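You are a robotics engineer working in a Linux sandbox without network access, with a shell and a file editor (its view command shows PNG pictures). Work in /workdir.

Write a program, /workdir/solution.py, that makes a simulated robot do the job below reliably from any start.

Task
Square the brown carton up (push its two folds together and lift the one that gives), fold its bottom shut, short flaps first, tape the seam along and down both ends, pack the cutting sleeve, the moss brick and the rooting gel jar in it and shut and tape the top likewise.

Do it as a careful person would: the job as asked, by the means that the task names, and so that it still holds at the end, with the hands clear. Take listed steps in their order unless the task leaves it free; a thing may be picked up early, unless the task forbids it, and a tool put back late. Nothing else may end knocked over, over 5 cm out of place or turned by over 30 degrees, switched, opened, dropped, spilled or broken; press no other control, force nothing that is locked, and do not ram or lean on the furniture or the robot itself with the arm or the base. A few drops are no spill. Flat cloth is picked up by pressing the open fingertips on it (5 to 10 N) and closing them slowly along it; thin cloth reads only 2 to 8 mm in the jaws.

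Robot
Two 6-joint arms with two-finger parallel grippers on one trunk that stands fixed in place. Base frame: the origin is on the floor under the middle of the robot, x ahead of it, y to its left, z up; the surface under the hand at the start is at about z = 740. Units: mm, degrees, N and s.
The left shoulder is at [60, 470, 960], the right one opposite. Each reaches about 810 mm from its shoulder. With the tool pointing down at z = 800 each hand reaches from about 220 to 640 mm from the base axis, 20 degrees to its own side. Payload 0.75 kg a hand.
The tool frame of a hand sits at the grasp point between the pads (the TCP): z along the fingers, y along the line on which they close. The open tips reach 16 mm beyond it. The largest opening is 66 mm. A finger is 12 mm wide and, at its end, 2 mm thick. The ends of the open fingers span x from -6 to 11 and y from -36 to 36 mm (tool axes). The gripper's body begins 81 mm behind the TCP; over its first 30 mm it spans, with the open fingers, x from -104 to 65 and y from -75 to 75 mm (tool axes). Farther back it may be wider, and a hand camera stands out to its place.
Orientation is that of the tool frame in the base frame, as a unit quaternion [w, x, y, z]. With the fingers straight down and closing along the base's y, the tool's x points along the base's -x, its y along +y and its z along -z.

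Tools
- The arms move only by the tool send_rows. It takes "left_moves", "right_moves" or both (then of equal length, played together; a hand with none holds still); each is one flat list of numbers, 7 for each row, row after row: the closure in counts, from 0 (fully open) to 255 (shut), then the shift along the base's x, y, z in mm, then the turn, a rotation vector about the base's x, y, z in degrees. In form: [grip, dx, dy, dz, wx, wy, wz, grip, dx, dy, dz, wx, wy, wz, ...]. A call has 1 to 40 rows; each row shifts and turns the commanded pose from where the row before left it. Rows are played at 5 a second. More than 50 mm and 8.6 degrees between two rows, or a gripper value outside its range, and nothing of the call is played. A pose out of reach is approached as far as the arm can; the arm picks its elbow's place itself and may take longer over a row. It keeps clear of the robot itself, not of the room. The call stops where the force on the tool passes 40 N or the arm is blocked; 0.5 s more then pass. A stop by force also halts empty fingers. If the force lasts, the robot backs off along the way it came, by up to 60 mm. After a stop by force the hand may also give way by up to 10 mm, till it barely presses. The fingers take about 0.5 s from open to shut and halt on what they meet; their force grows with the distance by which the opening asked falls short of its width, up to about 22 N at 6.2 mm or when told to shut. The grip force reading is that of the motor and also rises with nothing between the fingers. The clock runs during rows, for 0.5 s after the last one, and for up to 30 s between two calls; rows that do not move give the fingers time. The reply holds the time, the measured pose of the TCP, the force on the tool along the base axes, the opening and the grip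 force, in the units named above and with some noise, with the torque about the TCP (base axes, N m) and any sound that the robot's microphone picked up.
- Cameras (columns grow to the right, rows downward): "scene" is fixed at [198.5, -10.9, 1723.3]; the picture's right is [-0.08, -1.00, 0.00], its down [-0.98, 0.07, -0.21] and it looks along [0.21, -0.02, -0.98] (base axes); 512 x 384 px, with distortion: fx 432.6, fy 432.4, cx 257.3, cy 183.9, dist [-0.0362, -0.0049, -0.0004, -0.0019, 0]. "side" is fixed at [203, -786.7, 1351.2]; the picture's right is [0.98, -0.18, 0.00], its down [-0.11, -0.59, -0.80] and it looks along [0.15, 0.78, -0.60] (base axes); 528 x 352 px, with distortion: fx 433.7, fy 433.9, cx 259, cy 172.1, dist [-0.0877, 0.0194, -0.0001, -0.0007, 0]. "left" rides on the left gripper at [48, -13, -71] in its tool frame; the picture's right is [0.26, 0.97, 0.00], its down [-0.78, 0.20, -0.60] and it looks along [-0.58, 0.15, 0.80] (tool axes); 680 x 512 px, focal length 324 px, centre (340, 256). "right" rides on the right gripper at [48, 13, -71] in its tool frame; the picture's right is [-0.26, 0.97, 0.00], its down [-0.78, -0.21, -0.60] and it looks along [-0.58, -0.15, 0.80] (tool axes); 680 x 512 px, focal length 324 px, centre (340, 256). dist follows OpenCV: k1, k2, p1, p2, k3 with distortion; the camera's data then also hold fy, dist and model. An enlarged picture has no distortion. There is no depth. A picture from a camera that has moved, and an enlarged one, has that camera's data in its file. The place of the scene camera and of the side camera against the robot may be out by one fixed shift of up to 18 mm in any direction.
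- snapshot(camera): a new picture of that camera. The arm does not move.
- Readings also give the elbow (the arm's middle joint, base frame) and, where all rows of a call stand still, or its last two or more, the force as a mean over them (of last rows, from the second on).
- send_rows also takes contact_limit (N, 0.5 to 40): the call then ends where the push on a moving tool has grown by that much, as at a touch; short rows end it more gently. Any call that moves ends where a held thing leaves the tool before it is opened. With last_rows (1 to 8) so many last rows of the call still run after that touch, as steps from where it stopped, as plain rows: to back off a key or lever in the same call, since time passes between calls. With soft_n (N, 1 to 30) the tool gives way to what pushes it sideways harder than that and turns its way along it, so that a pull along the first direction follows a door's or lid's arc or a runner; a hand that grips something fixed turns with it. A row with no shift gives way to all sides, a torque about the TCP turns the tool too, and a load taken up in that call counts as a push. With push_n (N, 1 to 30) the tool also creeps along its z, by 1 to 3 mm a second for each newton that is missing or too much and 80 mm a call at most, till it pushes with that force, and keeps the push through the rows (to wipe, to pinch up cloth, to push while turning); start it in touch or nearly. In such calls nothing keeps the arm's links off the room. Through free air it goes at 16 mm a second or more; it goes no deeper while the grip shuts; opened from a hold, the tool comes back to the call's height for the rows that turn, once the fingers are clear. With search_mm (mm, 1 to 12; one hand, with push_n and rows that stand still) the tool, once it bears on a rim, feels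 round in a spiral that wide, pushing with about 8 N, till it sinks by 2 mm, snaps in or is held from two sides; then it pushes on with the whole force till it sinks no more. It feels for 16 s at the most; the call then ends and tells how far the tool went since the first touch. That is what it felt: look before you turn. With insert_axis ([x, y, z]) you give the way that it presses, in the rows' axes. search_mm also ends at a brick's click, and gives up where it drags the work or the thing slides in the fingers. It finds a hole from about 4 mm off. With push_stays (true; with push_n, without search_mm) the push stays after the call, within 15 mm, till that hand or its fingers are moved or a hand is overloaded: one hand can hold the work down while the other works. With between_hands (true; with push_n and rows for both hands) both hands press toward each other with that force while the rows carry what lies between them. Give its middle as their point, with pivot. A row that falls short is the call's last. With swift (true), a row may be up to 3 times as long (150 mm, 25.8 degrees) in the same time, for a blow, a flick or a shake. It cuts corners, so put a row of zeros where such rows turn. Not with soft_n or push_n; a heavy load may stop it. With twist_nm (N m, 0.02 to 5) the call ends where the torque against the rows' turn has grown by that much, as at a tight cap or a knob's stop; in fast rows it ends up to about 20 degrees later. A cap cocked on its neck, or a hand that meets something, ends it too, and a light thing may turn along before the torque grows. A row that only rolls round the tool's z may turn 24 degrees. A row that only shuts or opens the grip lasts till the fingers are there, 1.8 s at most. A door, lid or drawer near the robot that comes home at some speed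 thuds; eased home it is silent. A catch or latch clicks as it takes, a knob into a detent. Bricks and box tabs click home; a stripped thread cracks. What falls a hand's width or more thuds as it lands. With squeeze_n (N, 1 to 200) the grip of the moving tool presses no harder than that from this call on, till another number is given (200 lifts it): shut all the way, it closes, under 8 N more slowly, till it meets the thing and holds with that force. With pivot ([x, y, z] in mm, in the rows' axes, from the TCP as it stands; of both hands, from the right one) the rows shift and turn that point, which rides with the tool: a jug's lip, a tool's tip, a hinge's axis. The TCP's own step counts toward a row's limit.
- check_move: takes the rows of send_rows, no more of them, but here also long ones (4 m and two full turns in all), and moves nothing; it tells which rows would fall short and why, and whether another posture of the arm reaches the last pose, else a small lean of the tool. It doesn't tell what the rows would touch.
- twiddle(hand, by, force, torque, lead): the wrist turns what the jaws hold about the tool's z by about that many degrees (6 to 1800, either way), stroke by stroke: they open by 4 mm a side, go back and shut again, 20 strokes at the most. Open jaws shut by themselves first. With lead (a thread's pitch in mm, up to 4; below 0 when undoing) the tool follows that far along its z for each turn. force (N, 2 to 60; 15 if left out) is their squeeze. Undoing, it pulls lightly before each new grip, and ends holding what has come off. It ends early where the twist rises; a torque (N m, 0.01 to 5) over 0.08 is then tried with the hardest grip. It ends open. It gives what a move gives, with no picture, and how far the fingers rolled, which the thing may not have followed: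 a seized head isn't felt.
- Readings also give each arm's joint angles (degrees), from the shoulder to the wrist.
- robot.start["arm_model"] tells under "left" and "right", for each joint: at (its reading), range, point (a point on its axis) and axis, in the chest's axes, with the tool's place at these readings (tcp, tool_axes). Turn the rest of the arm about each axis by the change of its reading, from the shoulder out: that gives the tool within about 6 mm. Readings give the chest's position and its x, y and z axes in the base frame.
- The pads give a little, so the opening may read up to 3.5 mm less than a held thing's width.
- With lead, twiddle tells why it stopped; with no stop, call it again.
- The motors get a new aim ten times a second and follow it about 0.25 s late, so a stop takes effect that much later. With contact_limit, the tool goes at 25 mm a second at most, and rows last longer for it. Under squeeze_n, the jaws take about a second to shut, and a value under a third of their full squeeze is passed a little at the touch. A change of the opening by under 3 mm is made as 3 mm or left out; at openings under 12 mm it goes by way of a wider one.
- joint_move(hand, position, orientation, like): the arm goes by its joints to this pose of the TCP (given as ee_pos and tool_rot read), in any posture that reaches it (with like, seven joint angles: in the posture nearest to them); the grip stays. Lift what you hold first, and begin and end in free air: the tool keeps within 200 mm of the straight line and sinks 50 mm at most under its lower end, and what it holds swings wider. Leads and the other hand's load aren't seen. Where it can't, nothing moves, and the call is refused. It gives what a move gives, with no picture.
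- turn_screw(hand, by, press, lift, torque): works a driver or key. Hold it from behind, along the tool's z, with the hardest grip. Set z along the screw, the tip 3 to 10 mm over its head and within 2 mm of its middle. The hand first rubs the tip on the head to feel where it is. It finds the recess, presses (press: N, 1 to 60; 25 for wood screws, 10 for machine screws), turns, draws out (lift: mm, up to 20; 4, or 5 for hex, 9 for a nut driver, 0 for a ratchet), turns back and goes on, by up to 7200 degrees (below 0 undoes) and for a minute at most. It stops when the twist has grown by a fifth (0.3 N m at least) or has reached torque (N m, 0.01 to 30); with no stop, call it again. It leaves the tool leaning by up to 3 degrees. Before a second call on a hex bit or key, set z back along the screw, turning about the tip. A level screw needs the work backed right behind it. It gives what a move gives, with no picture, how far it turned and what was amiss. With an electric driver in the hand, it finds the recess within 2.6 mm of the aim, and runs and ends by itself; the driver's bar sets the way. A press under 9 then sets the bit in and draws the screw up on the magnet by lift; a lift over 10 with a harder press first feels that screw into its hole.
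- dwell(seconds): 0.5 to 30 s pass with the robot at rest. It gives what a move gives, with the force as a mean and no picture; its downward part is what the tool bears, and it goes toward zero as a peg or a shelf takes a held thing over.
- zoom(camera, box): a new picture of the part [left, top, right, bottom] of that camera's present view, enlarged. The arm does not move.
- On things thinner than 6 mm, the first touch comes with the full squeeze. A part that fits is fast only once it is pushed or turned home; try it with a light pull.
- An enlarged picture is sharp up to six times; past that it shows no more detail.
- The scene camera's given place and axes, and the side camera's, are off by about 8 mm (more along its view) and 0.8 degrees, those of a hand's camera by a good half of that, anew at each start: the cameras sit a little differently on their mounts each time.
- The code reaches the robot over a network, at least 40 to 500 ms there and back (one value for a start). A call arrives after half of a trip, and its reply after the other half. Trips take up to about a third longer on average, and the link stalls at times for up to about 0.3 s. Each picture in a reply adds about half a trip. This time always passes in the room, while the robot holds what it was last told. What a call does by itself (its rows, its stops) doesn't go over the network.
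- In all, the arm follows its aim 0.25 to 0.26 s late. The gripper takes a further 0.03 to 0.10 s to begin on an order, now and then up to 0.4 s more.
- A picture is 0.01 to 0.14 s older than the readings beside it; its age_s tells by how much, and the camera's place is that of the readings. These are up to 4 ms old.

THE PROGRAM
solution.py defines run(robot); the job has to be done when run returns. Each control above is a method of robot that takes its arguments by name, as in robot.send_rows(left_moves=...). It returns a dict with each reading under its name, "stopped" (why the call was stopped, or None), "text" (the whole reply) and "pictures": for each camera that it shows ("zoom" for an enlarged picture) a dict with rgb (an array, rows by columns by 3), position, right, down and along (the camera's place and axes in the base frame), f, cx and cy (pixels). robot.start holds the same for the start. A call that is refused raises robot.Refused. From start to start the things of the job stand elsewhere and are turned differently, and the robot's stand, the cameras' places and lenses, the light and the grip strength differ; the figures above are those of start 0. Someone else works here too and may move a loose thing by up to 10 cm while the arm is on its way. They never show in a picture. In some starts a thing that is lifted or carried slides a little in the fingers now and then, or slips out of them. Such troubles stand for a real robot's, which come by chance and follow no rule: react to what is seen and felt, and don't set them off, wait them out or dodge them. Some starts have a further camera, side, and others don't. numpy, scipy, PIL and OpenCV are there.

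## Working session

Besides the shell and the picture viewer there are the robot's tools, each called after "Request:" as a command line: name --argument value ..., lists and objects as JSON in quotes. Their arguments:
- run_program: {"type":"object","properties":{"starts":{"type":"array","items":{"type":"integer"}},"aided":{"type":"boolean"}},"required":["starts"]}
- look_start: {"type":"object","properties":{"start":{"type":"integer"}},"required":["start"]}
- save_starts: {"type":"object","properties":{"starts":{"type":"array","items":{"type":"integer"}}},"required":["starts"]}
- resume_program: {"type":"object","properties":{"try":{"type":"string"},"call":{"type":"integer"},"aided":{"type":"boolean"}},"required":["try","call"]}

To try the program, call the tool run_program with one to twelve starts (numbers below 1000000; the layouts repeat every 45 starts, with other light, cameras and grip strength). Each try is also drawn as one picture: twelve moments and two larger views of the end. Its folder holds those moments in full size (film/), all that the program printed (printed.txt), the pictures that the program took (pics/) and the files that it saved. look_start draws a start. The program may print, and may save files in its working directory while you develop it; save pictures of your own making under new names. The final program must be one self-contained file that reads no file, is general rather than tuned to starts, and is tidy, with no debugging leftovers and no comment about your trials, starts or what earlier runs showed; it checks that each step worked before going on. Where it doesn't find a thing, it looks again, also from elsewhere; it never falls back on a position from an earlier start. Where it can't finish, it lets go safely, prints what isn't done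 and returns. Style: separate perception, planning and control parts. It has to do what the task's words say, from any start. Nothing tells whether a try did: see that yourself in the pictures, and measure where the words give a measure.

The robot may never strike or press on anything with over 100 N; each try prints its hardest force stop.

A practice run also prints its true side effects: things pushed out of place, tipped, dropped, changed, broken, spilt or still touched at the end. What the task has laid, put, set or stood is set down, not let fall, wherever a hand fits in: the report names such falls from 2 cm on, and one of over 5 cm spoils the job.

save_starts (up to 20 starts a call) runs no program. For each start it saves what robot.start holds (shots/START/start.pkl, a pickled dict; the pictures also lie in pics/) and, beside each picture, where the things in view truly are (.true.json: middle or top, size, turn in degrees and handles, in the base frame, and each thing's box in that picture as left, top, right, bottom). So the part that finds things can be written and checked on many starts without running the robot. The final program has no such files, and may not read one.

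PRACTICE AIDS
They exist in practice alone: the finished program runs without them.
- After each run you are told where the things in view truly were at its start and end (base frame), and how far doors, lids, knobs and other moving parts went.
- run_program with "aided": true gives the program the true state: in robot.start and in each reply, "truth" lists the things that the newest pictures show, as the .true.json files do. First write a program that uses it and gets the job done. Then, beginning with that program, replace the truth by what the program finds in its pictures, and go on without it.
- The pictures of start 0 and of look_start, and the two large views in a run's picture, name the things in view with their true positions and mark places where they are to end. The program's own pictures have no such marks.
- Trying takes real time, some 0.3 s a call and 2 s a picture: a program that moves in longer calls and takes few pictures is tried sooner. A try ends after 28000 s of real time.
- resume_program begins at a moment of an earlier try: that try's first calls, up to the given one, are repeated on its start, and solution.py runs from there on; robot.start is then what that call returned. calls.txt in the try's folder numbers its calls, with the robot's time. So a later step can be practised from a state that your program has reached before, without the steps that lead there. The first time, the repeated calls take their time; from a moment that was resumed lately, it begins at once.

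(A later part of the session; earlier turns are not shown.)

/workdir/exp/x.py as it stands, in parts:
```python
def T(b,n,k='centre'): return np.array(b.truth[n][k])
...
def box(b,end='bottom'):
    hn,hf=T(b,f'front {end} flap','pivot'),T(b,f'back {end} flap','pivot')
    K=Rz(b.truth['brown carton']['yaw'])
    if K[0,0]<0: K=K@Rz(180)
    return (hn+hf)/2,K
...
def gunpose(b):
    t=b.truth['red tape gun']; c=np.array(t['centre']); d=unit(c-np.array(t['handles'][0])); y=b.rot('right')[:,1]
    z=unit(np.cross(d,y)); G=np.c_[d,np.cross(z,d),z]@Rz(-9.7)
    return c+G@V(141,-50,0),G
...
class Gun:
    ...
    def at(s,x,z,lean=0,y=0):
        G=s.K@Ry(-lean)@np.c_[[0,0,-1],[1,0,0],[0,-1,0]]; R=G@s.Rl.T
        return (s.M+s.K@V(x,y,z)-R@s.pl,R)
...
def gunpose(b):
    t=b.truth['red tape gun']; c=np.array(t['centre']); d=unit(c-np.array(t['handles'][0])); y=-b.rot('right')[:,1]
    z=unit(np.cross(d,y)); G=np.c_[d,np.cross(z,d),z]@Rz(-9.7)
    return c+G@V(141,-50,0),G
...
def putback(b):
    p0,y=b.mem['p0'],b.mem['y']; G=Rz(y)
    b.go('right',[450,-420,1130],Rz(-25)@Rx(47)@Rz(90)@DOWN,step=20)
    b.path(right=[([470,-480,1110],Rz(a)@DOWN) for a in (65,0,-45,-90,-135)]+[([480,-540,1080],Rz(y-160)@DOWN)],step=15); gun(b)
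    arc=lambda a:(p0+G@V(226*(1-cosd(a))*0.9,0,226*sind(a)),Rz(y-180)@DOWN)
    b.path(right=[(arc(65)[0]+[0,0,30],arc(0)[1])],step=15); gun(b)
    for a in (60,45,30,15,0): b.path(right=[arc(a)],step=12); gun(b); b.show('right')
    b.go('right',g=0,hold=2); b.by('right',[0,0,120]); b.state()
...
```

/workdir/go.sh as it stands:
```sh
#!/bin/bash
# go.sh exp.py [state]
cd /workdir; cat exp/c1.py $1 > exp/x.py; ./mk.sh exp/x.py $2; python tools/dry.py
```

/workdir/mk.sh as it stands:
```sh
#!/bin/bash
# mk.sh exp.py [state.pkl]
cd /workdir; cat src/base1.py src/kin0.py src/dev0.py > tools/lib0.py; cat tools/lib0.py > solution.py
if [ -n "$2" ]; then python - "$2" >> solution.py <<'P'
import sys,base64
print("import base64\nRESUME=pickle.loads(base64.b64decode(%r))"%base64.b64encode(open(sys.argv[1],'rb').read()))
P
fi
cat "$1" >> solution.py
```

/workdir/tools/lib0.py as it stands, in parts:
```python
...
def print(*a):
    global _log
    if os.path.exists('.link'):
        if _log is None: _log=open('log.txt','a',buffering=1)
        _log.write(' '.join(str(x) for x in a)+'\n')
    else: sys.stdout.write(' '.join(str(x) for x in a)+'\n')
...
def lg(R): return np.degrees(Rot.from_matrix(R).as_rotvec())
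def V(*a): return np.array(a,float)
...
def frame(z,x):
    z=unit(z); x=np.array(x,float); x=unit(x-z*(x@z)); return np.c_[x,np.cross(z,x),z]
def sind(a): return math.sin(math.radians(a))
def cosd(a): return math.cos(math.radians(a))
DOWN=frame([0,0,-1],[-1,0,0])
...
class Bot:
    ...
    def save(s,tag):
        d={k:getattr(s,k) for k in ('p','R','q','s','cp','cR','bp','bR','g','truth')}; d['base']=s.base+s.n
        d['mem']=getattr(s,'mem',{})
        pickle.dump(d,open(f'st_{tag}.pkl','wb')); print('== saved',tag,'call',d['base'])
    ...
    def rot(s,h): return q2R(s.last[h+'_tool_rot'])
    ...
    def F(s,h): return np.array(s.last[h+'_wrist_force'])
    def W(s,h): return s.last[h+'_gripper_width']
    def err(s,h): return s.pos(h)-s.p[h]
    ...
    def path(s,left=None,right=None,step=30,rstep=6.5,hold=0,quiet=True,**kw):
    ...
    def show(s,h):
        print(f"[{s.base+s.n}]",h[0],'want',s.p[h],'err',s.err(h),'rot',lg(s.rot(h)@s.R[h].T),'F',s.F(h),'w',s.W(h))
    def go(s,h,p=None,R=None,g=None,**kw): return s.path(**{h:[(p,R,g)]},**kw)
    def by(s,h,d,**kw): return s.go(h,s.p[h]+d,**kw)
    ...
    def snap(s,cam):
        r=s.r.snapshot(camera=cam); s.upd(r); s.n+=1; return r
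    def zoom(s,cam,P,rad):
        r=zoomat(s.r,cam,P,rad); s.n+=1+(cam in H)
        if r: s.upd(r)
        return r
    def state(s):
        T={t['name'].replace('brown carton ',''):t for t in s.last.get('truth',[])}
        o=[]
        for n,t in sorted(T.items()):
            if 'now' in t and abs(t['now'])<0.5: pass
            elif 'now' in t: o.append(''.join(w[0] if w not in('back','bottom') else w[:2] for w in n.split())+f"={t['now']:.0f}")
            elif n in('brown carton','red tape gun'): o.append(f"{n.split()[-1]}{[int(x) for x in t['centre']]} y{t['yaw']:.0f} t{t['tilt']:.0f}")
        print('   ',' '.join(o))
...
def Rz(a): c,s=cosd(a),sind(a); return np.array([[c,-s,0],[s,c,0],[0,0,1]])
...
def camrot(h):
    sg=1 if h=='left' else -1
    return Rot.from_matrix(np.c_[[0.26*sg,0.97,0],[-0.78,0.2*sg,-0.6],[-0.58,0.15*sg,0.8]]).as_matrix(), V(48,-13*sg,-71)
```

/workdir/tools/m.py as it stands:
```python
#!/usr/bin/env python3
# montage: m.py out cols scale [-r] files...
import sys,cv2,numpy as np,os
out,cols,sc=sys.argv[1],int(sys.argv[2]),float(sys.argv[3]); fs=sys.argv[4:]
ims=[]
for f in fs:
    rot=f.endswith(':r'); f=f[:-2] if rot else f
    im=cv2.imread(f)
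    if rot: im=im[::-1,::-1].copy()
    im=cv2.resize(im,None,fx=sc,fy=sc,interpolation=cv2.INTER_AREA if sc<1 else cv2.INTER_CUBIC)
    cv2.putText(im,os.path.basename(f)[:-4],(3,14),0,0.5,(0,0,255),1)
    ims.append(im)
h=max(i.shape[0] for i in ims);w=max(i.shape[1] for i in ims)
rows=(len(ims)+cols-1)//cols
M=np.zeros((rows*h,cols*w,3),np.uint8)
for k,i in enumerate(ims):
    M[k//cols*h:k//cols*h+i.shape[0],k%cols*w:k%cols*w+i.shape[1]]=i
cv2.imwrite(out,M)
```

Request:
resume_program --try "040_start43" --call 155 --aided true

```text
start 43: the program ran to its end; ended at 424 s after 43 calls; force stops 0; side effects: none; picture: runs/042_start43/film.png
truly, at the start (base frame, mm): brown carton middle [430.0, -145.0, 742.0], turned -90.0 degrees; cutting sleeve middle [560.0, 120.0, 759.0], turned -90.0 degrees; brown carton inside top [385.0, -145.0, 818.0], turned -90.0 degrees; moss brick middle [460.0, 120.0, 756.0], turned -90.0 degrees; rooting gel jar middle [360.0, 120.0, 760.0], turned -90.0 degrees; brown carton front bottom flap middle [341.0, -145.0, 742.0], turned to 0.0 degrees (shut 90.0, open 0.0); brown carton left bottom flap middle [345.0, -110.0, 748.0], turned to 0.0 degrees (shut 90.0, open 0.0); brown carton back bottom flap middle [341.0, -295.0, 751.0], turned to 0.0 degrees (shut 90.0, open 0.0); brown carton left wall middle [430.0, -110.0, 748.0], turned to 2.0 degrees (shut 90.0, open 0.0); brown carton back wall middle [430.0, -295.0, 751.0], turned to 178.0 degrees (shut 90.0, open 0.0); brown carton front top flap middle [519.0, -145.0, 742.0], turned to 0.0 degrees (shut 90.0, open 0.0); brown carton left top flap middle [515.0, -110.0, 748.0], turned to 0.0 degrees (shut 90.0, open 0.0); brown carton back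 top flap middle [519.0, -295.0, 751.0], turned to 0.0 degrees (shut 90.0, open 0.0); red tape gun middle [470.0, -560.0, 769.0], turned 0.0 degrees
truly, at the end (base frame, mm): brown carton middle [415.0, -20.0, 866.0], turned 152.0 degrees; cutting sleeve middle [560.0, 120.0, 759.0], turned -90.0 degrees; brown carton inside top [380.0, -88.0, 911.0], turned 152.0 degrees; moss brick middle [465.0, 140.0, 756.0], turned -91.0 degrees; rooting gel jar middle [360.0, 120.0, 760.0], turned -90.0 degrees; brown carton front bottom flap middle [397.0, -54.0, 917.0], turned to 90.4 degrees (shut 90.0, open 0.0); brown carton left wall middle [477.0, -139.0, 866.0], turned to 88.6 degrees (shut 90.0, open 0.0); brown carton left bottom flap middle [444.0, -121.0, 913.0], turned to 91.0 degrees (shut 90.0, open 0.0); brown carton right bottom flap middle [312.0, -54.0, 907.0], turned to 99.1 degrees (shut 90.0, open 0.0); brown carton back bottom flap middle [359.0, -121.0, 917.0], turned to 90.4 degrees (shut 90.0, open 0.0); brown carton left top flap middle [477.0, -139.0, 782.0], turned to 0.1 degrees (shut 90.0, open 0.0); brown carton back wall middle [341.0, -155.0, 866.0], turned to 91.4 degrees (shut 90.0, open 0.0); brown carton right wall middle [279.0, -36.0, 866.0], turned to 88.6 degrees (shut 90.0, open 0.0); brown carton front top flap middle [415.0, -20.0, 778.0], turned to 0.7 degrees (shut 90.0, open 0.0); brown carton back top flap middle [341.0, -154.0, 778.0], turned to 0.7 degrees (shut 90.0, open 0.0); brown carton right top flap middle [279.0, -35.0, 782.0], turned to -0.0 degrees (shut 90.0, open 0.0)
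truly, parts that move: brown carton front bottom flap turns from 90 (shut) to 0 (open) degrees: 0 at the start, 0 to 90.4 on the way, 90.4 at the end; brown carton left bottom flap turns from 90 (shut) to 0 (open) degrees: 0 at the start, 0 to 91.8 on the way, 91 at the end; brown carton back bottom flap turns from 90 (shut) to 0 (open) degrees: 0 at the start, 0 to 90.5 on the way, 90.4 at the end; brown carton left wall turns from 90 (shut) to 0 (open) degrees: 2 at the start, 2 to 89.9 on the way, 88.6 at the end; brown carton back wall turns from 90 (shut) to 0 (open) degrees: 178 at the start, 90.1 to 178 on the way, 91.4 at the end; brown carton front top flap turns from 90 (shut) to 0 (open) degrees: 0 at the start, -1.8 to 0.8 on the way, 0.7 at the end; brown carton left top flap turns from 90 (shut) to 0 (open) degrees: 0 at the start, 0 to 0.1 on the way, 0.1 at the end; brown carton back top flap turns from 90 (shut) to 0 (open) degrees: 0 at the start, 0 to 3.3 on the way, 0.7 at the end
```

```bash
cd /workdir; R=$(ls -d runs/* | sort -V | tail -1); cut -c1-150 $R/log.txt; tools/m.py view/a.png 3 1 $(ls $R/pics/*.png | grep -E 'zoom|left|right')
```

```text
    babof=86 batf=3 baw=91 carton[416, -26, 866] y152 t90 fbof=90 ftf=-2 lbof=90 lw=89 gun[558, -187, 999] y151 t90 rbof=99 rw=89
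130 -60 roller [130.9   3.1 -64.8] xg [  -0.    0. -100.] err [ 3.   1.1 -4.1] [ 0.1  0.4 -0. ] F [14.1  5.4 -0.3] w 21.8 ([90.4, 86.3, 90.2, 99.1], [
117 -60 roller [128.7   1.1 -65. ] xg [   2.    0. -100.] err [ 6.  -2.4 -3.9] [-0.6 -0.8  0.1] F [14.3  5.1 -1. ] w 21.8 ([90.4, 86.3, 90.2, 99.1], [
117 -5 roller [127.    0.4  -6. ] xg [   2.    0. -100.] err [ 3.4 -2.7 -0.2] [-0.1 -1.  -0. ] F [-10.4  -7.9 -11.6] w 21.8 ([90.4, 86.3, 90.2, 99.1],
110 13 roller [117.5   1.2  13. ] xg [   2.    1. -100.] err [ 2.3 -1.1  0.9] [ 0.1 -0.7 -0.1] F [-10.8  -6.9 -12.4] w 21.8 ([90.4, 86.3, 90.2, 99.1],
103 27 roller [108.7   2.6  26.1] xg [   2.    1. -100.] err [1.5 0.6 1. ] [ 0.3 -0.1 -0.4] F [-11.8  -7.6 -13. ] w 21.8 ([90.4, 86.3, 90.2, 99.1], [4
103 9 roller [107.5   1.8  13.5] xg [   1.    0. -100.] err [2.  0.7 5.7] [ 0.5 -0.7 -0.3] F [13.3  6.1  7.3] w 21.8 ([90.4, 90.4, 91.2, 99.1], [416.0
60 9 roller [66.   4.  13.3] xg [   1.    1. -100.] err [1.9 0.2 5.7] [ 0.8 -0.7 -0.2] F [10.5  6.6  7. ] w 21.8 ([90.4, 90.5, 91.8, 99.1], [416.0, -2
15 9 roller [24.6  4.1 12.7] xg [   3.    1. -100.] err [2.8 1.1 5.7] [ 0.5 -0.8 -0.2] F [9.7 7.4 6. ] w 21.8 ([90.4, 90.5, 91.8, 99.1], [416.0, -26.0
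-80 9 roller [-70.9   3.9  13.3] xg [   1.    2. -100.] err [ 3.1 -0.   5.7] [ 0.8 -0.7 -0.3] F [6.2 7.1 4.6] w 21.8 ([90.4, 90.5, 91.7, 99.1], [415.0
[169] l want [405.1 -34.8 917. ] err [ 3.3 -2.  14. ] rot [-1.3 -0.4  0.6] F [ 2.9 -2.7  9. ] w 0.0
== saved pin call 169
-105 10 roller [-94.8   2.   13.1] xg [   2.    1. -100.] err [2.9 0.1 5. ] [ 0.5 -0.8 -0.4] F [6.2 8.3 5.7] w 21.8 ([90.4, 90.5, 91.6, 99.1], [415.0,
-120 11 roller [-112.8    4.    13.2] xg [   6.    2. -100.] err [1.8 0.8 3.6] [ 0.6 -0.5 -0.2] F [ 2.2  2.8 -4.8] w 21.8 ([90.4, 90.5, 91.6, 99.1], [
-127 4 roller [-121.4   -0.8    5.8] xg [ 26.  -0. -97.] err [0.  0.3 1.6] [ 0.4  0.1 -0.2] F [ -2.3  -8.9 -10.3] w 21.8 ([90.4, 90.4, 91.5, 99.1], [4
-126 -3 roller [-127.2    2.5   -4.3] xg [ 55.   1. -84.] err [-0.7  0.9  0.5] [ 1.   0.3 -0.2] F [ 0.6 -9.1 -8.4] w 21.8 ([90.4, 90.4, 91.5, 99.1], [
-123 -10 roller [-126.4    0.6  -12.7] xg [ 74.   1. -67.] err [-1.7  0.1  1.1] [0.8 0.7 0.2] F [  2.1 -10.8  -7.8] w 22.1 ([90.4, 90.4, 91.4, 99.1], 
-120 -25 roller [-128.1    4.8  -29.9] xg [ 75.   2. -66.] err [-2.   0.9  2.5] [1.6 0.9 0.3] F [-1.6  2.4  0.1] w 22.1 ([90.4, 90.4, 91.3, 99.1], [41
-119 -40 roller [-127.7    3.9  -45.9] xg [ 75.   2. -66.] err [-2.9  0.8  1.5] [1.6 0.8 0.2] F [-1.5  2.1 -0.1] w 22.2 ([90.4, 90.4, 91.3, 99.1], [41
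-119 -60 roller [-127.7    3.7  -64.9] xg [ 75.   2. -66.] err [-2.8  0.5  2.2] [1.3 0.9 0.2] F [-2.1  2.  -0.1] w 22.2 ([90.4, 90.4, 91.3, 99.1], [41
-124 -60 roller [-136.2    4.4  -67.2] xg [ 59.   1. -81.] err [-4.   2.9 -1.7] [1.  0.1 0.1] F [-4.3 13.1 -2.2] w 22.5 ([90.4, 90.4, 91.2, 99.1], [41
-130 -60 roller [-145.2    2.9  -62.5] xg [ 45.   1. -89.] err [-5.6  4.7  1.4] [1.6 0.3 0.2] F [-4.4 12.7  0. ] w 22.5 ([90.4, 90.4, 91.2, 99.1], [41
-160 -60 roller [-166.1    1.7  -65.5] xg [ 29.   0. -96.] err [ 0.   2.3 -3.9] [-0.1 -0.4 -0.2] F [ 0.5  3.3 -7.5] w 22.5 ([90.4, 90.4, 91.2, 99.1], 
== saved taped call 183
  roller [ 557.9 -543.5  855. ] xg [ 23.   9. -97.] tilt 76 beta 74.1 in tool [ 75.6  34.  226.8]
  roller [ 572.  -608.1  779.4] xg [ 25.  -0. -97.] tilt 76 beta 74.3 in tool [ 74.4  35.2 226.2]
  roller [ 581.4 -614.   758.1] xg [ 35.  -2. -94.] tilt 70 beta 69.2 in tool [ 93.1  39.3 218.7]
[188] r want [ 486.7 -577.   964.7] err [ 2.3  0.9 12.6] rot [0.2 0.2 0.3] F [ 8.  -1.9  3.6] w 22.1
  roller [ 607.5 -610.   763.5] xg [ 66.   0. -75.] tilt 49 beta 47.9 in tool [162.6  36.1 171.9]
[189] r want [ 444.6 -577.   928.8] err [1.8 0.4 8.5] rot [0.5 0.6 0.5] F [ 7.8 -0.4  1.4] w 21.8
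  roller [ 614.6 -611.5  767.3] xg [ 85.  -1. -52.] tilt 31 beta 30.4 in tool [203.1  37.4 115.9]
[190] r want [ 412.3 -577.   882. ] err [1.3 0.5 5.6] rot [0.6 1.1 0.3] F [ 8.8 -2.1 -2.3] w 21.8
  roller [ 615.5 -611.5  769.5] xg [ 96.  -1. -29.] tilt 17 beta 15.8 in tool [222.4  37.   61.6]
[191] r want [ 391.9 -577.   827.5] err [2.  0.9 7.3] rot [0.2 0.9 0.3] F [ 1.  -0.3  2.3] w 21.8
  roller [ 615.5 -611.3  770.7] xg [100.  -1.  -2.] tilt 2 beta 0.6 in tool [227.9  35.9   2.8]
[192] r want [ 385. -577.  769.] err [2.5 0.6 7.4] rot [0.2 0.7 0.2] F [ 1.4 -0.8  3.3] w 21.8
    babof=90 baw=91 carton[415, -20, 866] y152 t90 fbof=90 ftf=1 lbof=91 lw=89 gun[475, -563, 769] y-1 t0 rbof=99 rw=89
== saved back call 197
```

View /workdir/view/a.png

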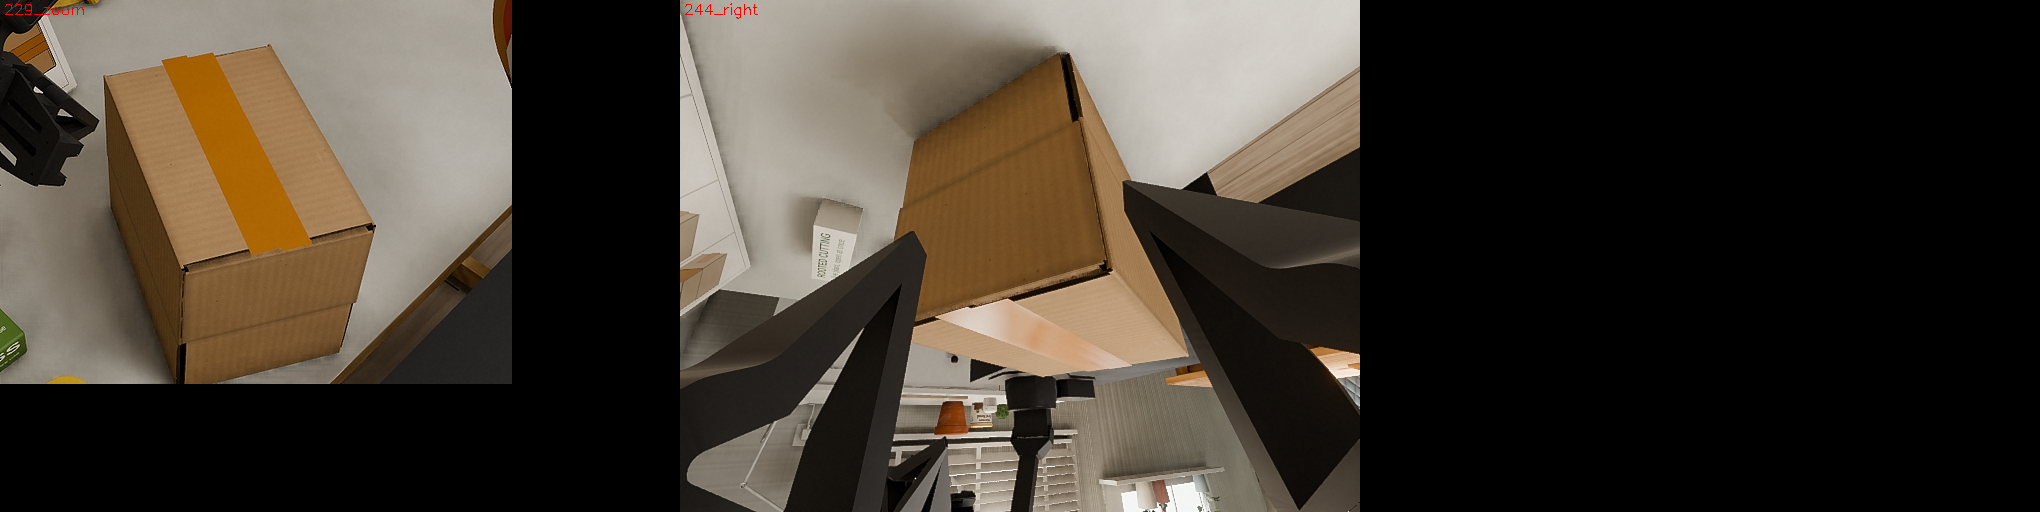

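```bash
cd /workdir
cat > exp/e23.py <<'E'
def run(robot):
    b=Bot(robot); b.snap('scene'); b.state()
    M,K=box(b); g=Gun(b,M,K)
    def roll(*L,**k):
        for x,z,l in L:
            b.path(right=[g.at(x,z,l)],step=4,rstep=2,**k)
            p,G=gunpose(b); print(x,z,l,'roller',K.T@(p-M),'lean',round(math.degrees(math.asin((K.T@G)[0,0]))),'err',K.T@b.err('right'),'F',K.T@b.F('right'),'T',K.T@np.array(b.last['right_ft_torque'])*10,'w',b.W('right'),b.truth['brown carton']['centre'])
    b.by('left',[0,0,-8])
    roll((-105,10,0),(-120,11,3),(-130,4,15),(-135,-3,35),(-145,-10,55),(-145,-45,55),(-133,-45,55))
    for x in (-123,-117,-111,-105,-99,-93):
        roll((x,-45,55),hold=4); roll((x,-52,55),(x,-45,55)); b.zoom('scene',M+K@V(-113,0,-30),60)
    roll((-160,-45,55)); b.path(right=[g.at(-160,-40,20,-100)],step=15); b.zoom('scene',M+K@V(-113,0,-30),90)
E
./go.sh exp/e23.py runs/042_start43/st_pin.pkl
```

```text
dry ok
```

Request:
resume_program --try "042_start43" --call 169 --aided true

```text
start 43: the program ran to its end; ended at 407 s after 43 calls; force stops 0; side effects: swap carton front bottom is still touched; tape gun is still touched; picture: runs/043_start43/film.png
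truly, at the start (base frame, mm): brown carton middle [430.0, -145.0, 742.0], turned -90.0 degrees; cutting sleeve middle [560.0, 120.0, 759.0], turned -90.0 degrees; brown carton inside top [385.0, -145.0, 818.0], turned -90.0 degrees; moss brick middle [460.0, 120.0, 756.0], turned -90.0 degrees; rooting gel jar middle [360.0, 120.0, 760.0], turned -90.0 degrees; brown carton front bottom flap middle [341.0, -145.0, 742.0], turned to 0.0 degrees (shut 90.0, open 0.0); brown carton left bottom flap middle [345.0, -110.0, 748.0], turned to 0.0 degrees (shut 90.0, open 0.0); brown carton back bottom flap middle [341.0, -295.0, 751.0], turned to 0.0 degrees (shut 90.0, open 0.0); brown carton left wall middle [430.0, -110.0, 748.0], turned to 2.0 degrees (shut 90.0, open 0.0); brown carton back wall middle [430.0, -295.0, 751.0], turned to 178.0 degrees (shut 90.0, open 0.0); brown carton front top flap middle [519.0, -145.0, 742.0], turned to 0.0 degrees (shut 90.0, open 0.0); brown carton left top flap middle [515.0, -110.0, 748.0], turned to 0.0 degrees (shut 90.0, open 0.0); brown carton back top flap middle [519.0, -295.0, 751.0], turned to 0.0 degrees (shut 90.0, open 0.0); red tape gun middle [470.0, -560.0, 769.0], turned 0.0 degrees
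truly, at the end (base frame, mm): brown carton middle [415.0, -20.0, 866.0], turned 152.0 degrees; cutting sleeve middle [560.0, 120.0, 759.0], turned -90.0 degrees; brown carton inside top [380.0, -88.0, 911.0], turned 152.0 degrees; moss brick middle [465.0, 140.0, 756.0], turned -91.0 degrees; rooting gel jar middle [360.0, 120.0, 760.0], turned -90.0 degrees; brown carton front bottom flap middle [397.0, -54.0, 917.0], turned to 90.4 degrees (shut 90.0, open 0.0); brown carton left bottom flap middle [444.0, -121.0, 912.0], turned to 91.5 degrees (shut 90.0, open 0.0); brown carton back bottom flap middle [359.0, -121.0, 917.0], turned to 90.3 degrees (shut 90.0, open 0.0); brown carton right bottom flap middle [312.0, -54.0, 907.0], turned to 99.1 degrees (shut 90.0, open 0.0); red tape gun middle [184.0, -96.0, 1021.0], turned -20.0 degrees; brown carton left wall middle [477.0, -139.0, 866.0], turned to 88.6 degrees (shut 90.0, open 0.0); brown carton right wall middle [279.0, -36.0, 866.0], turned to 88.6 degrees (shut 90.0, open 0.0); brown carton back wall middle [341.0, -155.0, 866.0], turned to 91.4 degrees (shut 90.0, open 0.0); brown carton front top flap middle [415.0, -20.0, 778.0], turned to 0.7 degrees (shut 90.0, open 0.0); brown carton left top flap middle [477.0, -139.0, 782.0], turned to 0.1 degrees (shut 90.0, open 0.0); brown carton right top flap middle [279.0, -35.0, 782.0], turned to -0.0 degrees (shut 90.0, open 0.0)
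truly, parts that move: brown carton front bottom flap turns from 90 (shut) to 0 (open) degrees: 0 at the start, 0 to 90.4 on the way, 90.4 at the end; brown carton left bottom flap turns from 90 (shut) to 0 (open) degrees: 0 at the start, 0 to 91.8 on the way, 91.5 at the end; brown carton back bottom flap turns from 90 (shut) to 0 (open) degrees: 0 at the start, 0 to 90.5 on the way, 90.3 at the end; brown carton left wall turns from 90 (shut) to 0 (open) degrees: 2 at the start, 2 to 88.7 on the way, 88.6 at the end; brown carton back wall turns from 90 (shut) to 0 (open) degrees: 178 at the start, 91.3 to 178 on the way, 91.4 at the end; brown carton front top flap turns from 90 (shut) to 0 (open) degrees: 0 at the start, -1.7 to 0.8 on the way, 0.7 at the end; brown carton left top flap turns from 90 (shut) to 0 (open) degrees: 0 at the start, 0 to 0.1 on the way, 0.1 at the end; brown carton back top flap turns from 90 (shut) to 0 (open) degrees: 0 at the start, 0 to 0 on the way, 0 at the end
```

```bash
cd /workdir; R=$(ls -d runs/* | sort -V | tail -1); cut -c1-170 $R/log.txt; tools/m.py view/a.png 4 0.8 $(ls $R/pics/*.png | grep -E 'zoom|left|right')
```

```text
    babof=90 baw=91 carton[415, -20, 866] y152 t90 fbof=90 ftf=1 lbof=92 lw=89 gun[358, -81, 1072] y58 t91 rbof=99 rw=89
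-105 10 0 roller [-102.1    3.7   13.7] lean 0 err [1.6 0.7 3. ] F [-0.4 -8.4 -8.5] T [-0.8  1.4  0. ] w 21.8 [415.0, -20.0, 866.0]
-120 11 3 roller [-117.9    3.    14.6] lean 3 err [1.4 0.6 3.6] F [ 0.9 -6.6 -6.6] T [-0.5  1.2  0. ] w 21.8 [415.0, -20.0, 866.0]
-130 4 15 roller [-126.3    1.9    5.7] lean 16 err [0.3 0.8 1.1] F [  3.6 -10.2 -10.2] T [1.4 2.9 1.2] w 21.8 [415.0, -20.0, 866.0]
-135 -3 35 roller [-135.6    4.3   -0.5] lean 35 err [-0.8  0.3  2.9] F [ 4.1 -6.4 -5.7] T [0.2 4.5 1.5] w 21.8 [415.0, -20.0, 866.0]
-145 -10 55 roller [-144.8    1.6  -11.2] lean 54 err [ 1.1 -1.7  0.8] F [10.6 -9.5 -5.9] T [-0.   6.7  1.5] w 21.8 [415.0, -20.0, 866.0]
-145 -45 55 roller [-145.3    3.   -45.1] lean 54 err [ 0.3 -1.4  2. ] F [-1.9  0.9 -0.5] T [-1.3  4.5 -1.8] w 21.8 [415.0, -20.0, 866.0]
-133 -45 55 roller [-132.     3.2  -48.3] lean 55 err [ 0.  -0.5 -3.2] F [-10.3  10.7  -5.6] T [-1.4  4.1 -1.5] w 21.8 [415.0, -20.0, 866.0]
-123 -45 55 roller [-125.5    2.1  -52.3] lean 53 err [ 0.6 -1.2 -3.4] F [-10.5  10.   -3.9] T [-1.1  5.1 -1.6] w 21.8 [415.0, -20.0, 866.0]
-123 -52 55 roller [-124.4    4.7  -55.1] lean 53 err [ 1.2 -1.2  0.8] F [-2.4  1.6 -0.5] T [-1.   4.8 -1.4] w 21.8 [415.0, -20.0, 866.0]
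-123 -45 55 roller [-124.1    2.1  -50.3] lean 53 err [ 1.8 -1.4 -1.5] F [-2.2  1.4 -9. ] T [1.5 5.2 0.8] w 22.0 [415.0, -20.0, 866.0]
-117 -45 55 roller [-124.5    2.8  -56. ] lean 52 err [-1.3 -1.7 -3.7] F [-10.4   8.2  -5.2] T [-1.5  6.4 -1.2] w 22.1 [415.0, -20.0, 866.0]
-117 -52 55 roller [-124.3    2.8  -61.7] lean 52 err [-0.3 -2.3 -1. ] F [-3.9  1.6 -1.3] T [-1.   6.3 -1.9] w 22.1 [415.0, -20.0, 866.0]
-117 -45 55 roller [-124.3    3.   -56.7] lean 52 err [-0.  -2.  -2.9] F [-0.3 -0.6 -8. ] T [0.9 6.7 1.5] w 22.2 [415.0, -20.0, 866.0]
-111 -45 55 roller [-124.     5.3  -60.7] lean 50 err [-1.4 -0.6 -2.6] F [-10.5   9.4  -4.8] T [ 0.1  5.3 -1.5] w 22.5 [415.0, -20.0, 866.0]
-111 -52 55 roller [-124.5    5.5  -67.2] lean 50 err [ 0.2 -1.7 -0.9] F [-1.5  1.8 -0.7] T [-1.2  7.1 -2.1] w 22.8 [415.0, -20.0, 866.0]
-111 -45 55 roller [-124.1    3.7  -63. ] lean 50 err [-0.2 -1.6 -4.1] F [-4.4  3.6 -7. ] T [ 0.2  6.4 -0.3] w 22.8 [415.0, -20.0, 866.0]
-105 -45 55 roller [-124.3    4.9  -65.9] lean 48 err [-2.6 -2.  -3.1] F [-10.6   9.3  -4.5] T [-1.4  7.5 -2.6] w 23.1 [415.0, -20.0, 866.0]
-105 -52 55 roller [-122.4    5.3  -70.5] lean 49 err [-1.5 -2.2 -0.9] F [-5.1  1.1 -1.1] T [-1.2  7.5 -2.1] w 23.1 [415.0, -20.0, 866.0]
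-105 -45 55 roller [-123.9    3.7  -66.9] lean 48 err [-1.6 -2.3 -3.8] F [-1.6  0.  -9. ] T [1.5 8.4 2.2] w 23.1 [415.0, -20.0, 866.0]
-99 -45 55 roller [-124.3    3.   -68.9] lean 48 err [-5.5 -2.6 -3.7] F [-11.9   9.1  -4.2] T [-1.6  9.9 -1.4] w 23.4 [415.0, -20.0, 866.0]
-99 -52 55 roller [-125.     5.   -73.7] lean 47 err [-4.1 -2.3 -0.2] F [-5.2  1.2 -1.4] T [-0.4 10.3  0.5] w 23.4 [415.0, -20.0, 866.0]
-99 -45 55 roller [-124.1    2.9  -70.5] lean 47 err [-4.2 -2.4 -4.1] F [-2.3  1.3 -9.3] T [ 2.3 10.2  2.9] w 23.5 [415.0, -20.0, 866.0]
-93 -45 55 roller [-124.9   -0.   -71.9] lean 46 err [-6.7 -2.4 -2.2] F [-11.9   9.4  -4. ] T [-0.1 10.4 -0.2] w 23.9 [415.0, -20.0, 866.0]
-93 -52 55 roller [-125.2   -2.1  -77.3] lean 46 err [-5.9 -2.6  0.1] F [-5.6  0.5 -0.3] T [-0.5  9.7 -0.3] w 24.1 [415.0, -20.0, 866.0]
-93 -45 55 roller [-125.7   -5.1  -75. ] lean 45 err [-5.4 -2.6 -2.5] F [-3.6 -0.8 -8.9] T [ 2.4 11.2  3. ] w 24.3 [415.0, -20.0, 866.0]
-160 -45 55 roller [-183.1  -10.1  -68.4] lean 46 err [ 0.8 -2.3  0.8] F [ 9.8 -8.3 -6.4] T [1.5 4.6 1.6] w 24.3 [415.0, -20.0, 866.0]
```

View /workdir/view/a.png

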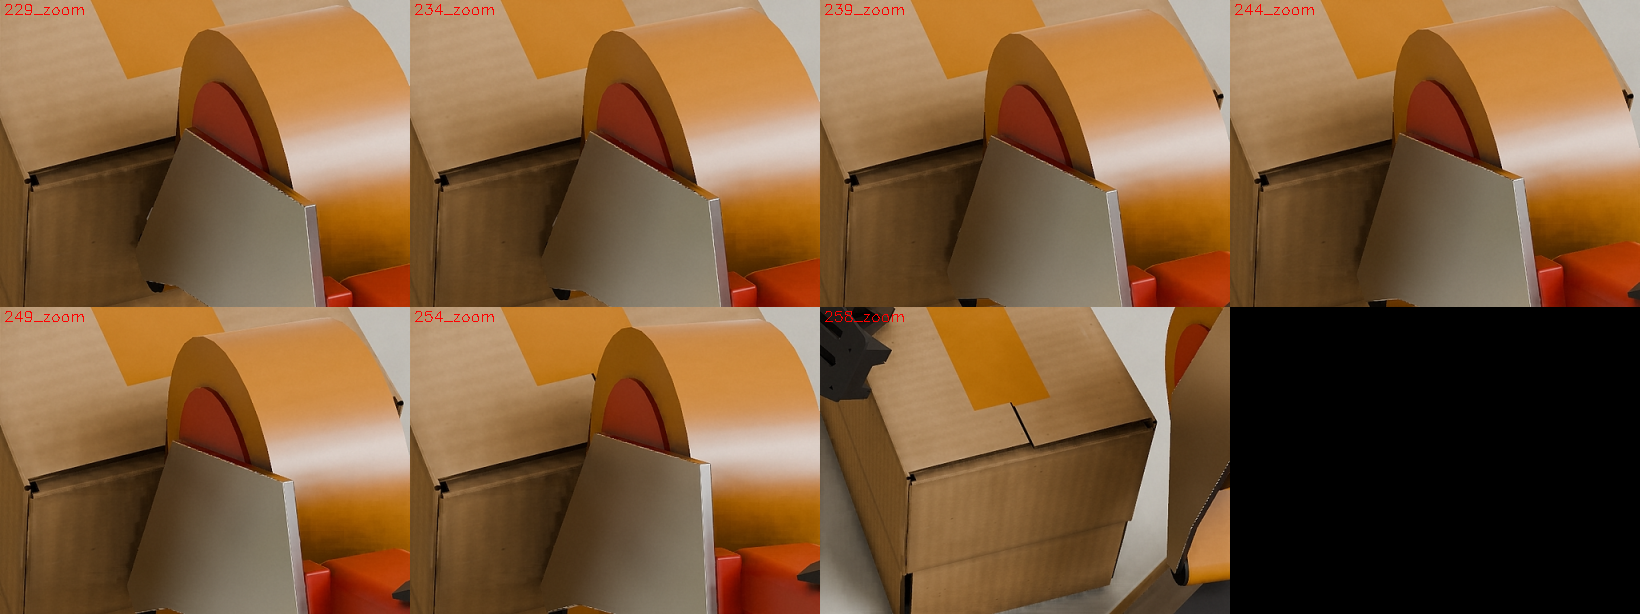

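```bash
cd /workdir; cat > exp/e24.py <<'E'
def run(robot):
    b=Bot(robot); b.snap('scene'); b.state()
    M,K=box(b); g=Gun(b,M,K)
    def roll(*L,**k):
        for x,z,l in L:
            b.path(right=[g.at(x,z,l)],step=4,rstep=2,**k)
            p,G=gunpose(b); print(x,z,l,'roller',K.T@(p-M),'lean',round(math.degrees(math.asin((K.T@G)[0,0]))),'err',K.T@b.err('right'),K.T@lg(b.rot('right')@b.R['right'].T),'T',K.T@np.array(b.last['right_ft_torque'])*10,'w',b.W('right'),b.truth['brown carton']['centre'][:2])
    roll((135,-55,-3),(115,-55,-3),(98,-55,-3),(98,-35,-3),(98,-15,-3),(100,-3,-3),(112,8,0),(108,17,0),(103,27,0),(103,7,0),(60,7,0),(15,7,0))
    b.by('left',K@V(-15,0,40),step=8); b.by('left',K@V(0,110,30))
    roll((-80,7,0))
    R=K@frame([0.25,-cosd(40),-sind(40)],[0,0,-1])
    tip=lambda z:(M+K@V(0,52,z)-R@V(0,0,16),R,255)
    b.path(left=[tip(45)]); b.path(left=[tip(-15)],step=6); b.show('left'); b.save('pin')
    roll((-105,7,0),(-120,7,3),(-130,4,15),(-130,-3,35),(-130,-5,57),(-116,-3,57),(-104,0,57),(-104,-12,57),(-104,-24,57),(-104,-36,57),(-150,-45,45))
    b.path(right=[g.at(-160,-40,10,-100),g.at(-100,0,0,-250)],step=15); b.by('left',K@V(0,60,60)); b.zoom('scene',M+K@V(-60,0,-20),150)
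    b.save('taped')
    putback(b); b.path(right=[([450,-450,1000],Rz(-90)@DOWN),([450,-450,1000],DOWN)])
    Rc,pc=camrot('right'); C=frame(K@V(-1,0.6,-0.7),K@V(-0.6,-1,0)); R=C@Rc.T
    b.go('right',M+K@V(230,-100,60)-R@pc,R); b.snap('right'); b.save('back')
E
./go.sh exp/e24.py runs/040_start43/st_beside.pkl
```

```text
dry ok
```

Request:
resume_program --try "040_start43" --call 155 --aided true

```text
start 43: the program ran to its end; ended at 426 s after 47 calls; force stops 0; side effects: none; picture: runs/044_start43/film.png
truly, at the start (base frame, mm): brown carton middle [430.0, -145.0, 742.0], turned -90.0 degrees; cutting sleeve middle [560.0, 120.0, 759.0], turned -90.0 degrees; brown carton inside top [385.0, -145.0, 818.0], turned -90.0 degrees; moss brick middle [460.0, 120.0, 756.0], turned -90.0 degrees; rooting gel jar middle [360.0, 120.0, 760.0], turned -90.0 degrees; brown carton front bottom flap middle [341.0, -145.0, 742.0], turned to 0.0 degrees (shut 90.0, open 0.0); brown carton left bottom flap middle [345.0, -110.0, 748.0], turned to 0.0 degrees (shut 90.0, open 0.0); brown carton back bottom flap middle [341.0, -295.0, 751.0], turned to 0.0 degrees (shut 90.0, open 0.0); brown carton left wall middle [430.0, -110.0, 748.0], turned to 2.0 degrees (shut 90.0, open 0.0); brown carton back wall middle [430.0, -295.0, 751.0], turned to 178.0 degrees (shut 90.0, open 0.0); brown carton front top flap middle [519.0, -145.0, 742.0], turned to 0.0 degrees (shut 90.0, open 0.0); brown carton left top flap middle [515.0, -110.0, 748.0], turned to 0.0 degrees (shut 90.0, open 0.0); brown carton back top flap middle [519.0, -295.0, 751.0], turned to 0.0 degrees (shut 90.0, open 0.0); red tape gun middle [470.0, -560.0, 769.0], turned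 0.0 degrees
truly, at the end (base frame, mm): brown carton middle [416.0, -21.0, 866.0], turned 152.0 degrees; cutting sleeve middle [560.0, 120.0, 759.0], turned -90.0 degrees; brown carton inside top [381.0, -89.0, 911.0], turned 152.0 degrees; moss brick middle [465.0, 140.0, 756.0], turned -91.0 degrees; rooting gel jar middle [360.0, 120.0, 760.0], turned -90.0 degrees; brown carton front bottom flap middle [399.0, -55.0, 917.0], turned to 90.5 degrees (shut 90.0, open 0.0); brown carton left wall middle [479.0, -141.0, 866.0], turned to 88.6 degrees (shut 90.0, open 0.0); brown carton left bottom flap middle [445.0, -122.0, 911.0], turned to 93.0 degrees (shut 90.0, open 0.0); brown carton right bottom flap middle [313.0, -55.0, 907.0], turned to 99.1 degrees (shut 90.0, open 0.0); brown carton back bottom flap middle [360.0, -122.0, 917.0], turned to 90.4 degrees (shut 90.0, open 0.0); brown carton left top flap middle [478.0, -141.0, 782.0], turned to 0.1 degrees (shut 90.0, open 0.0); brown carton back wall middle [342.0, -156.0, 866.0], turned to 91.4 degrees (shut 90.0, open 0.0); brown carton right wall middle [280.0, -37.0, 866.0], turned to 88.6 degrees (shut 90.0, open 0.0); brown carton front top flap middle [416.0, -22.0, 778.0], turned to 0.6 degrees (shut 90.0, open 0.0); brown carton back top flap middle [343.0, -156.0, 778.0], turned to 0.9 degrees (shut 90.0, open 0.0); brown carton right top flap middle [280.0, -37.0, 782.0], turned to -0.0 degrees (shut 90.0, open 0.0)
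truly, parts that move: brown carton front bottom flap turns from 90 (shut) to 0 (open) degrees: 0 at the start, 0 to 90.6 on the way, 90.5 at the end; brown carton left bottom flap turns from 90 (shut) to 0 (open) degrees: 0 at the start, 0 to 95.6 on the way, 93 at the end; brown carton back bottom flap turns from 90 (shut) to 0 (open) degrees: 0 at the start, 0 to 90.5 on the way, 90.4 at the end; brown carton left wall turns from 90 (shut) to 0 (open) degrees: 2 at the start, 2 to 88.7 on the way, 88.6 at the end; brown carton back wall turns from 90 (shut) to 0 (open) degrees: 178 at the start, 91.3 to 178 on the way, 91.4 at the end; brown carton front top flap turns from 90 (shut) to 0 (open) degrees: 0 at the start, -1.7 to 0.6 on the way, 0.6 at the end; brown carton left top flap turns from 90 (shut) to 0 (open) degrees: 0 at the start, 0 to 0.1 on the way, 0.1 at the end; brown carton back top flap turns from 90 (shut) to 0 (open) degrees: 0 at the start, 0 to 0.9 on the way, 0.9 at the end
```

```bash
cd /workdir; R=$(ls -d runs/* | sort -V | tail -1); cut -c1-170 $R/log.txt | grep -v -e '^  roller' -e ' r want'; tools/m.py view/a.png 4 0.9 $(ls $R/pics/*.png | grep -E 'zoom|left|right')
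```

```text
    babof=86 baw=91 carton[416, -26, 866] y152 t90 fbof=90 ftf=-2 lbof=90 lw=89 gun[558, -187, 999] y151 t90 rbof=99 rw=89
135 -55 -3 roller [137.    1.1 -55.3] lean -3 err [ 1.6 -0.4 -0.3] [ 0.1 -0.2 -0.4] T [ 0.8 -1.1 -0.7] w 21.8 [416.0, -26.0]
115 -55 -3 roller [126.3   0.3 -60. ] lean -2 err [ 7.3  0.5 -3.7] [-0.1 -0.9 -0.2] T [-0.5 -2.1  0.3] w 21.8 [416.0, -26.0]
98 -55 -3 roller [128.2   1.7 -62.8] lean 2 err [ 9.3 -0.7 -3.1] [-0.1 -1.8  0.4] T [-1.2 -4.8  1.1] w 22.2 [416.0, -26.0]
98 -35 -3 roller [128.9   1.9 -41.3] lean 3 err [ 6.8 -1.5 -2. ] [-0.1 -1.8  0.5] T [ 1.8 -6.3  0.2] w 22.4 [416.0, -26.0]
98 -15 -3 roller [128.1   2.9 -19.2] lean 3 err [ 6.5 -1.3  0.7] [ 0.1 -1.8  0.4] T [ 1.3 -5.5  0.2] w 22.4 [416.0, -26.0]
100 -3 -3 roller [126.2   3.4  -6.6] lean 2 err [ 5.8 -1.2  0.9] [ 0.1 -1.4  0.4] T [ 1.4 -5.2  0.1] w 22.4 [416.0, -26.0]
112 8 0 roller [128.    6.7   1.4] lean 3 err [ 2.9  1.4 -3.1] [ 0.1 -0.  -0. ] T [ 1.  -0.2  0. ] w 22.1 [416.0, -26.0]
108 17 0 roller [116.7   6.1  13.8] lean 1 err [ 2.1  1.3 -0.8] [ 0.1 -0.3 -0.3] T [ 1.6  0.2 -0.2] w 21.8 [416.0, -26.0]
103 27 0 roller [111.5   8.7  24.7] lean 2 err [1.1 0.9 0.9] [ 0.4 -0.2 -0.5] T [ 2.1  0.9 -0.4] w 21.8 [416.0, -26.0]
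103 7 0 roller [121.    8.7   7.7] lean 3 err [4.8 1.1 4.4] [ 0.9 -1.6  0.4] T [-1.2 -3.5  0.4] w 21.8 [416.0, -26.0]
60 7 0 roller [121.7   7.8   8.1] lean 11 err [15.1 -1.8  6.7] [ 0.9 -4.1  0.7] T [  1.2 -11.7   0.5] w 23.3 [416.0, -26.0]
15 7 0 roller [18.2 -4.2 13.1] lean 0 err [2.4 1.4 9.4] [ 1.4 -0.5 -0.5] T [-1.9  2.3  1. ] w 21.8 [416.0, -26.0]
-80 7 0 roller [-74.6  -5.   13.2] lean 0 err [3.2 0.8 9.7] [ 1.4 -0.6 -0.3] T [-2.   1.8  0.5] w 21.8 [416.0, -21.0]
[173] l want [405.1 -34.8 912. ] err [ 4.2 -3.8 18.6] rot [-1.9 -0.7  0.3] F [ 2.1 -2.  11.7] w 0.0
== saved pin call 173
-105 7 0 roller [-99.1  -2.1  13. ] lean 0 err [2.7 0.7 9.4] [ 1.4 -0.3 -0.7] T [-1.6  1.4  0.4] w 21.8 [416.0, -21.0]
-120 7 3 roller [-116.1   -5.4    9.9] lean 3 err [1.5 0.2 6.5] [ 1.  -0.1 -0.3] T [1.5 1.6 0.6] w 21.8 [416.0, -21.0]
-130 4 15 roller [-125.9   -8.8    3.1] lean 14 err [0.9 1.1 1.9] [ 0.2 -0.1 -0. ] T [1.5 3.1 0.8] w 21.8 [416.0, -21.0]
-130 -3 35 roller [-126.4   -7.8   -3.9] lean 34 err [ 1.2 -0.   2.3] [0.1 0.7 0.1] T [0.5 4.9 1.3] w 21.8 [416.0, -21.0]
-130 -5 57 roller [-126.5   -4.8   -7.5] lean 55 err [ 2.  -0.8  1.4] [0.6 0.9 0.2] T [-0.2  6.5  1.6] w 22.0 [416.0, -21.0]
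-116 -3 57 roller [-124.2   -1.9  -20. ] lean 52 err [-2.3  0.4 -3.5] [0.5 1.1 0.4] T [-1.5  7.  -1.8] w 22.8 [416.0, -21.0]
-104 0 57 roller [-125.8   -3.7  -24.7] lean 49 err [-6.8 -1.1 -2.7] [1.1 1.9 0.7] T [-0.8  9.9 -1. ] w 23.5 [416.0, -21.0]
-104 -12 57 roller [-125.6   -4.   -33.4] lean 49 err [-5.3 -1.4  2.4] [1.  2.1 0.5] T [-1.5  9.6 -1.5] w 23.7 [416.0, -21.0]
-104 -24 57 roller [-125.1   -4.5  -44.1] lean 49 err [-5.  -1.2  2.5] [1.1 2.1 0.3] T [-1.5 10.3 -1.3] w 23.7 [416.0, -21.0]
-104 -36 57 roller [-125.8   -5.2  -56.7] lean 49 err [-4.6 -1.7  2.8] [1.2 2.1 0.3] T [-0.6  9.5 -1.4] w 23.7 [416.0, -21.0]
-150 -45 45 roller [-163.5   -8.6  -63.3] lean 39 err [ 1.1  0.9 -3.3] [0.2 0.  0.2] T [ 1.   2.7 -1.4] w 23.7 [416.0, -21.0]
== saved taped call 187
    babof=90 baw=91 carton[416, -21, 866] y152 t90 fbof=90 ftf=1 lbof=93 lw=89 gun[480, -563, 769] y-2 t0 rbof=99 rw=89
== saved back call 201
```

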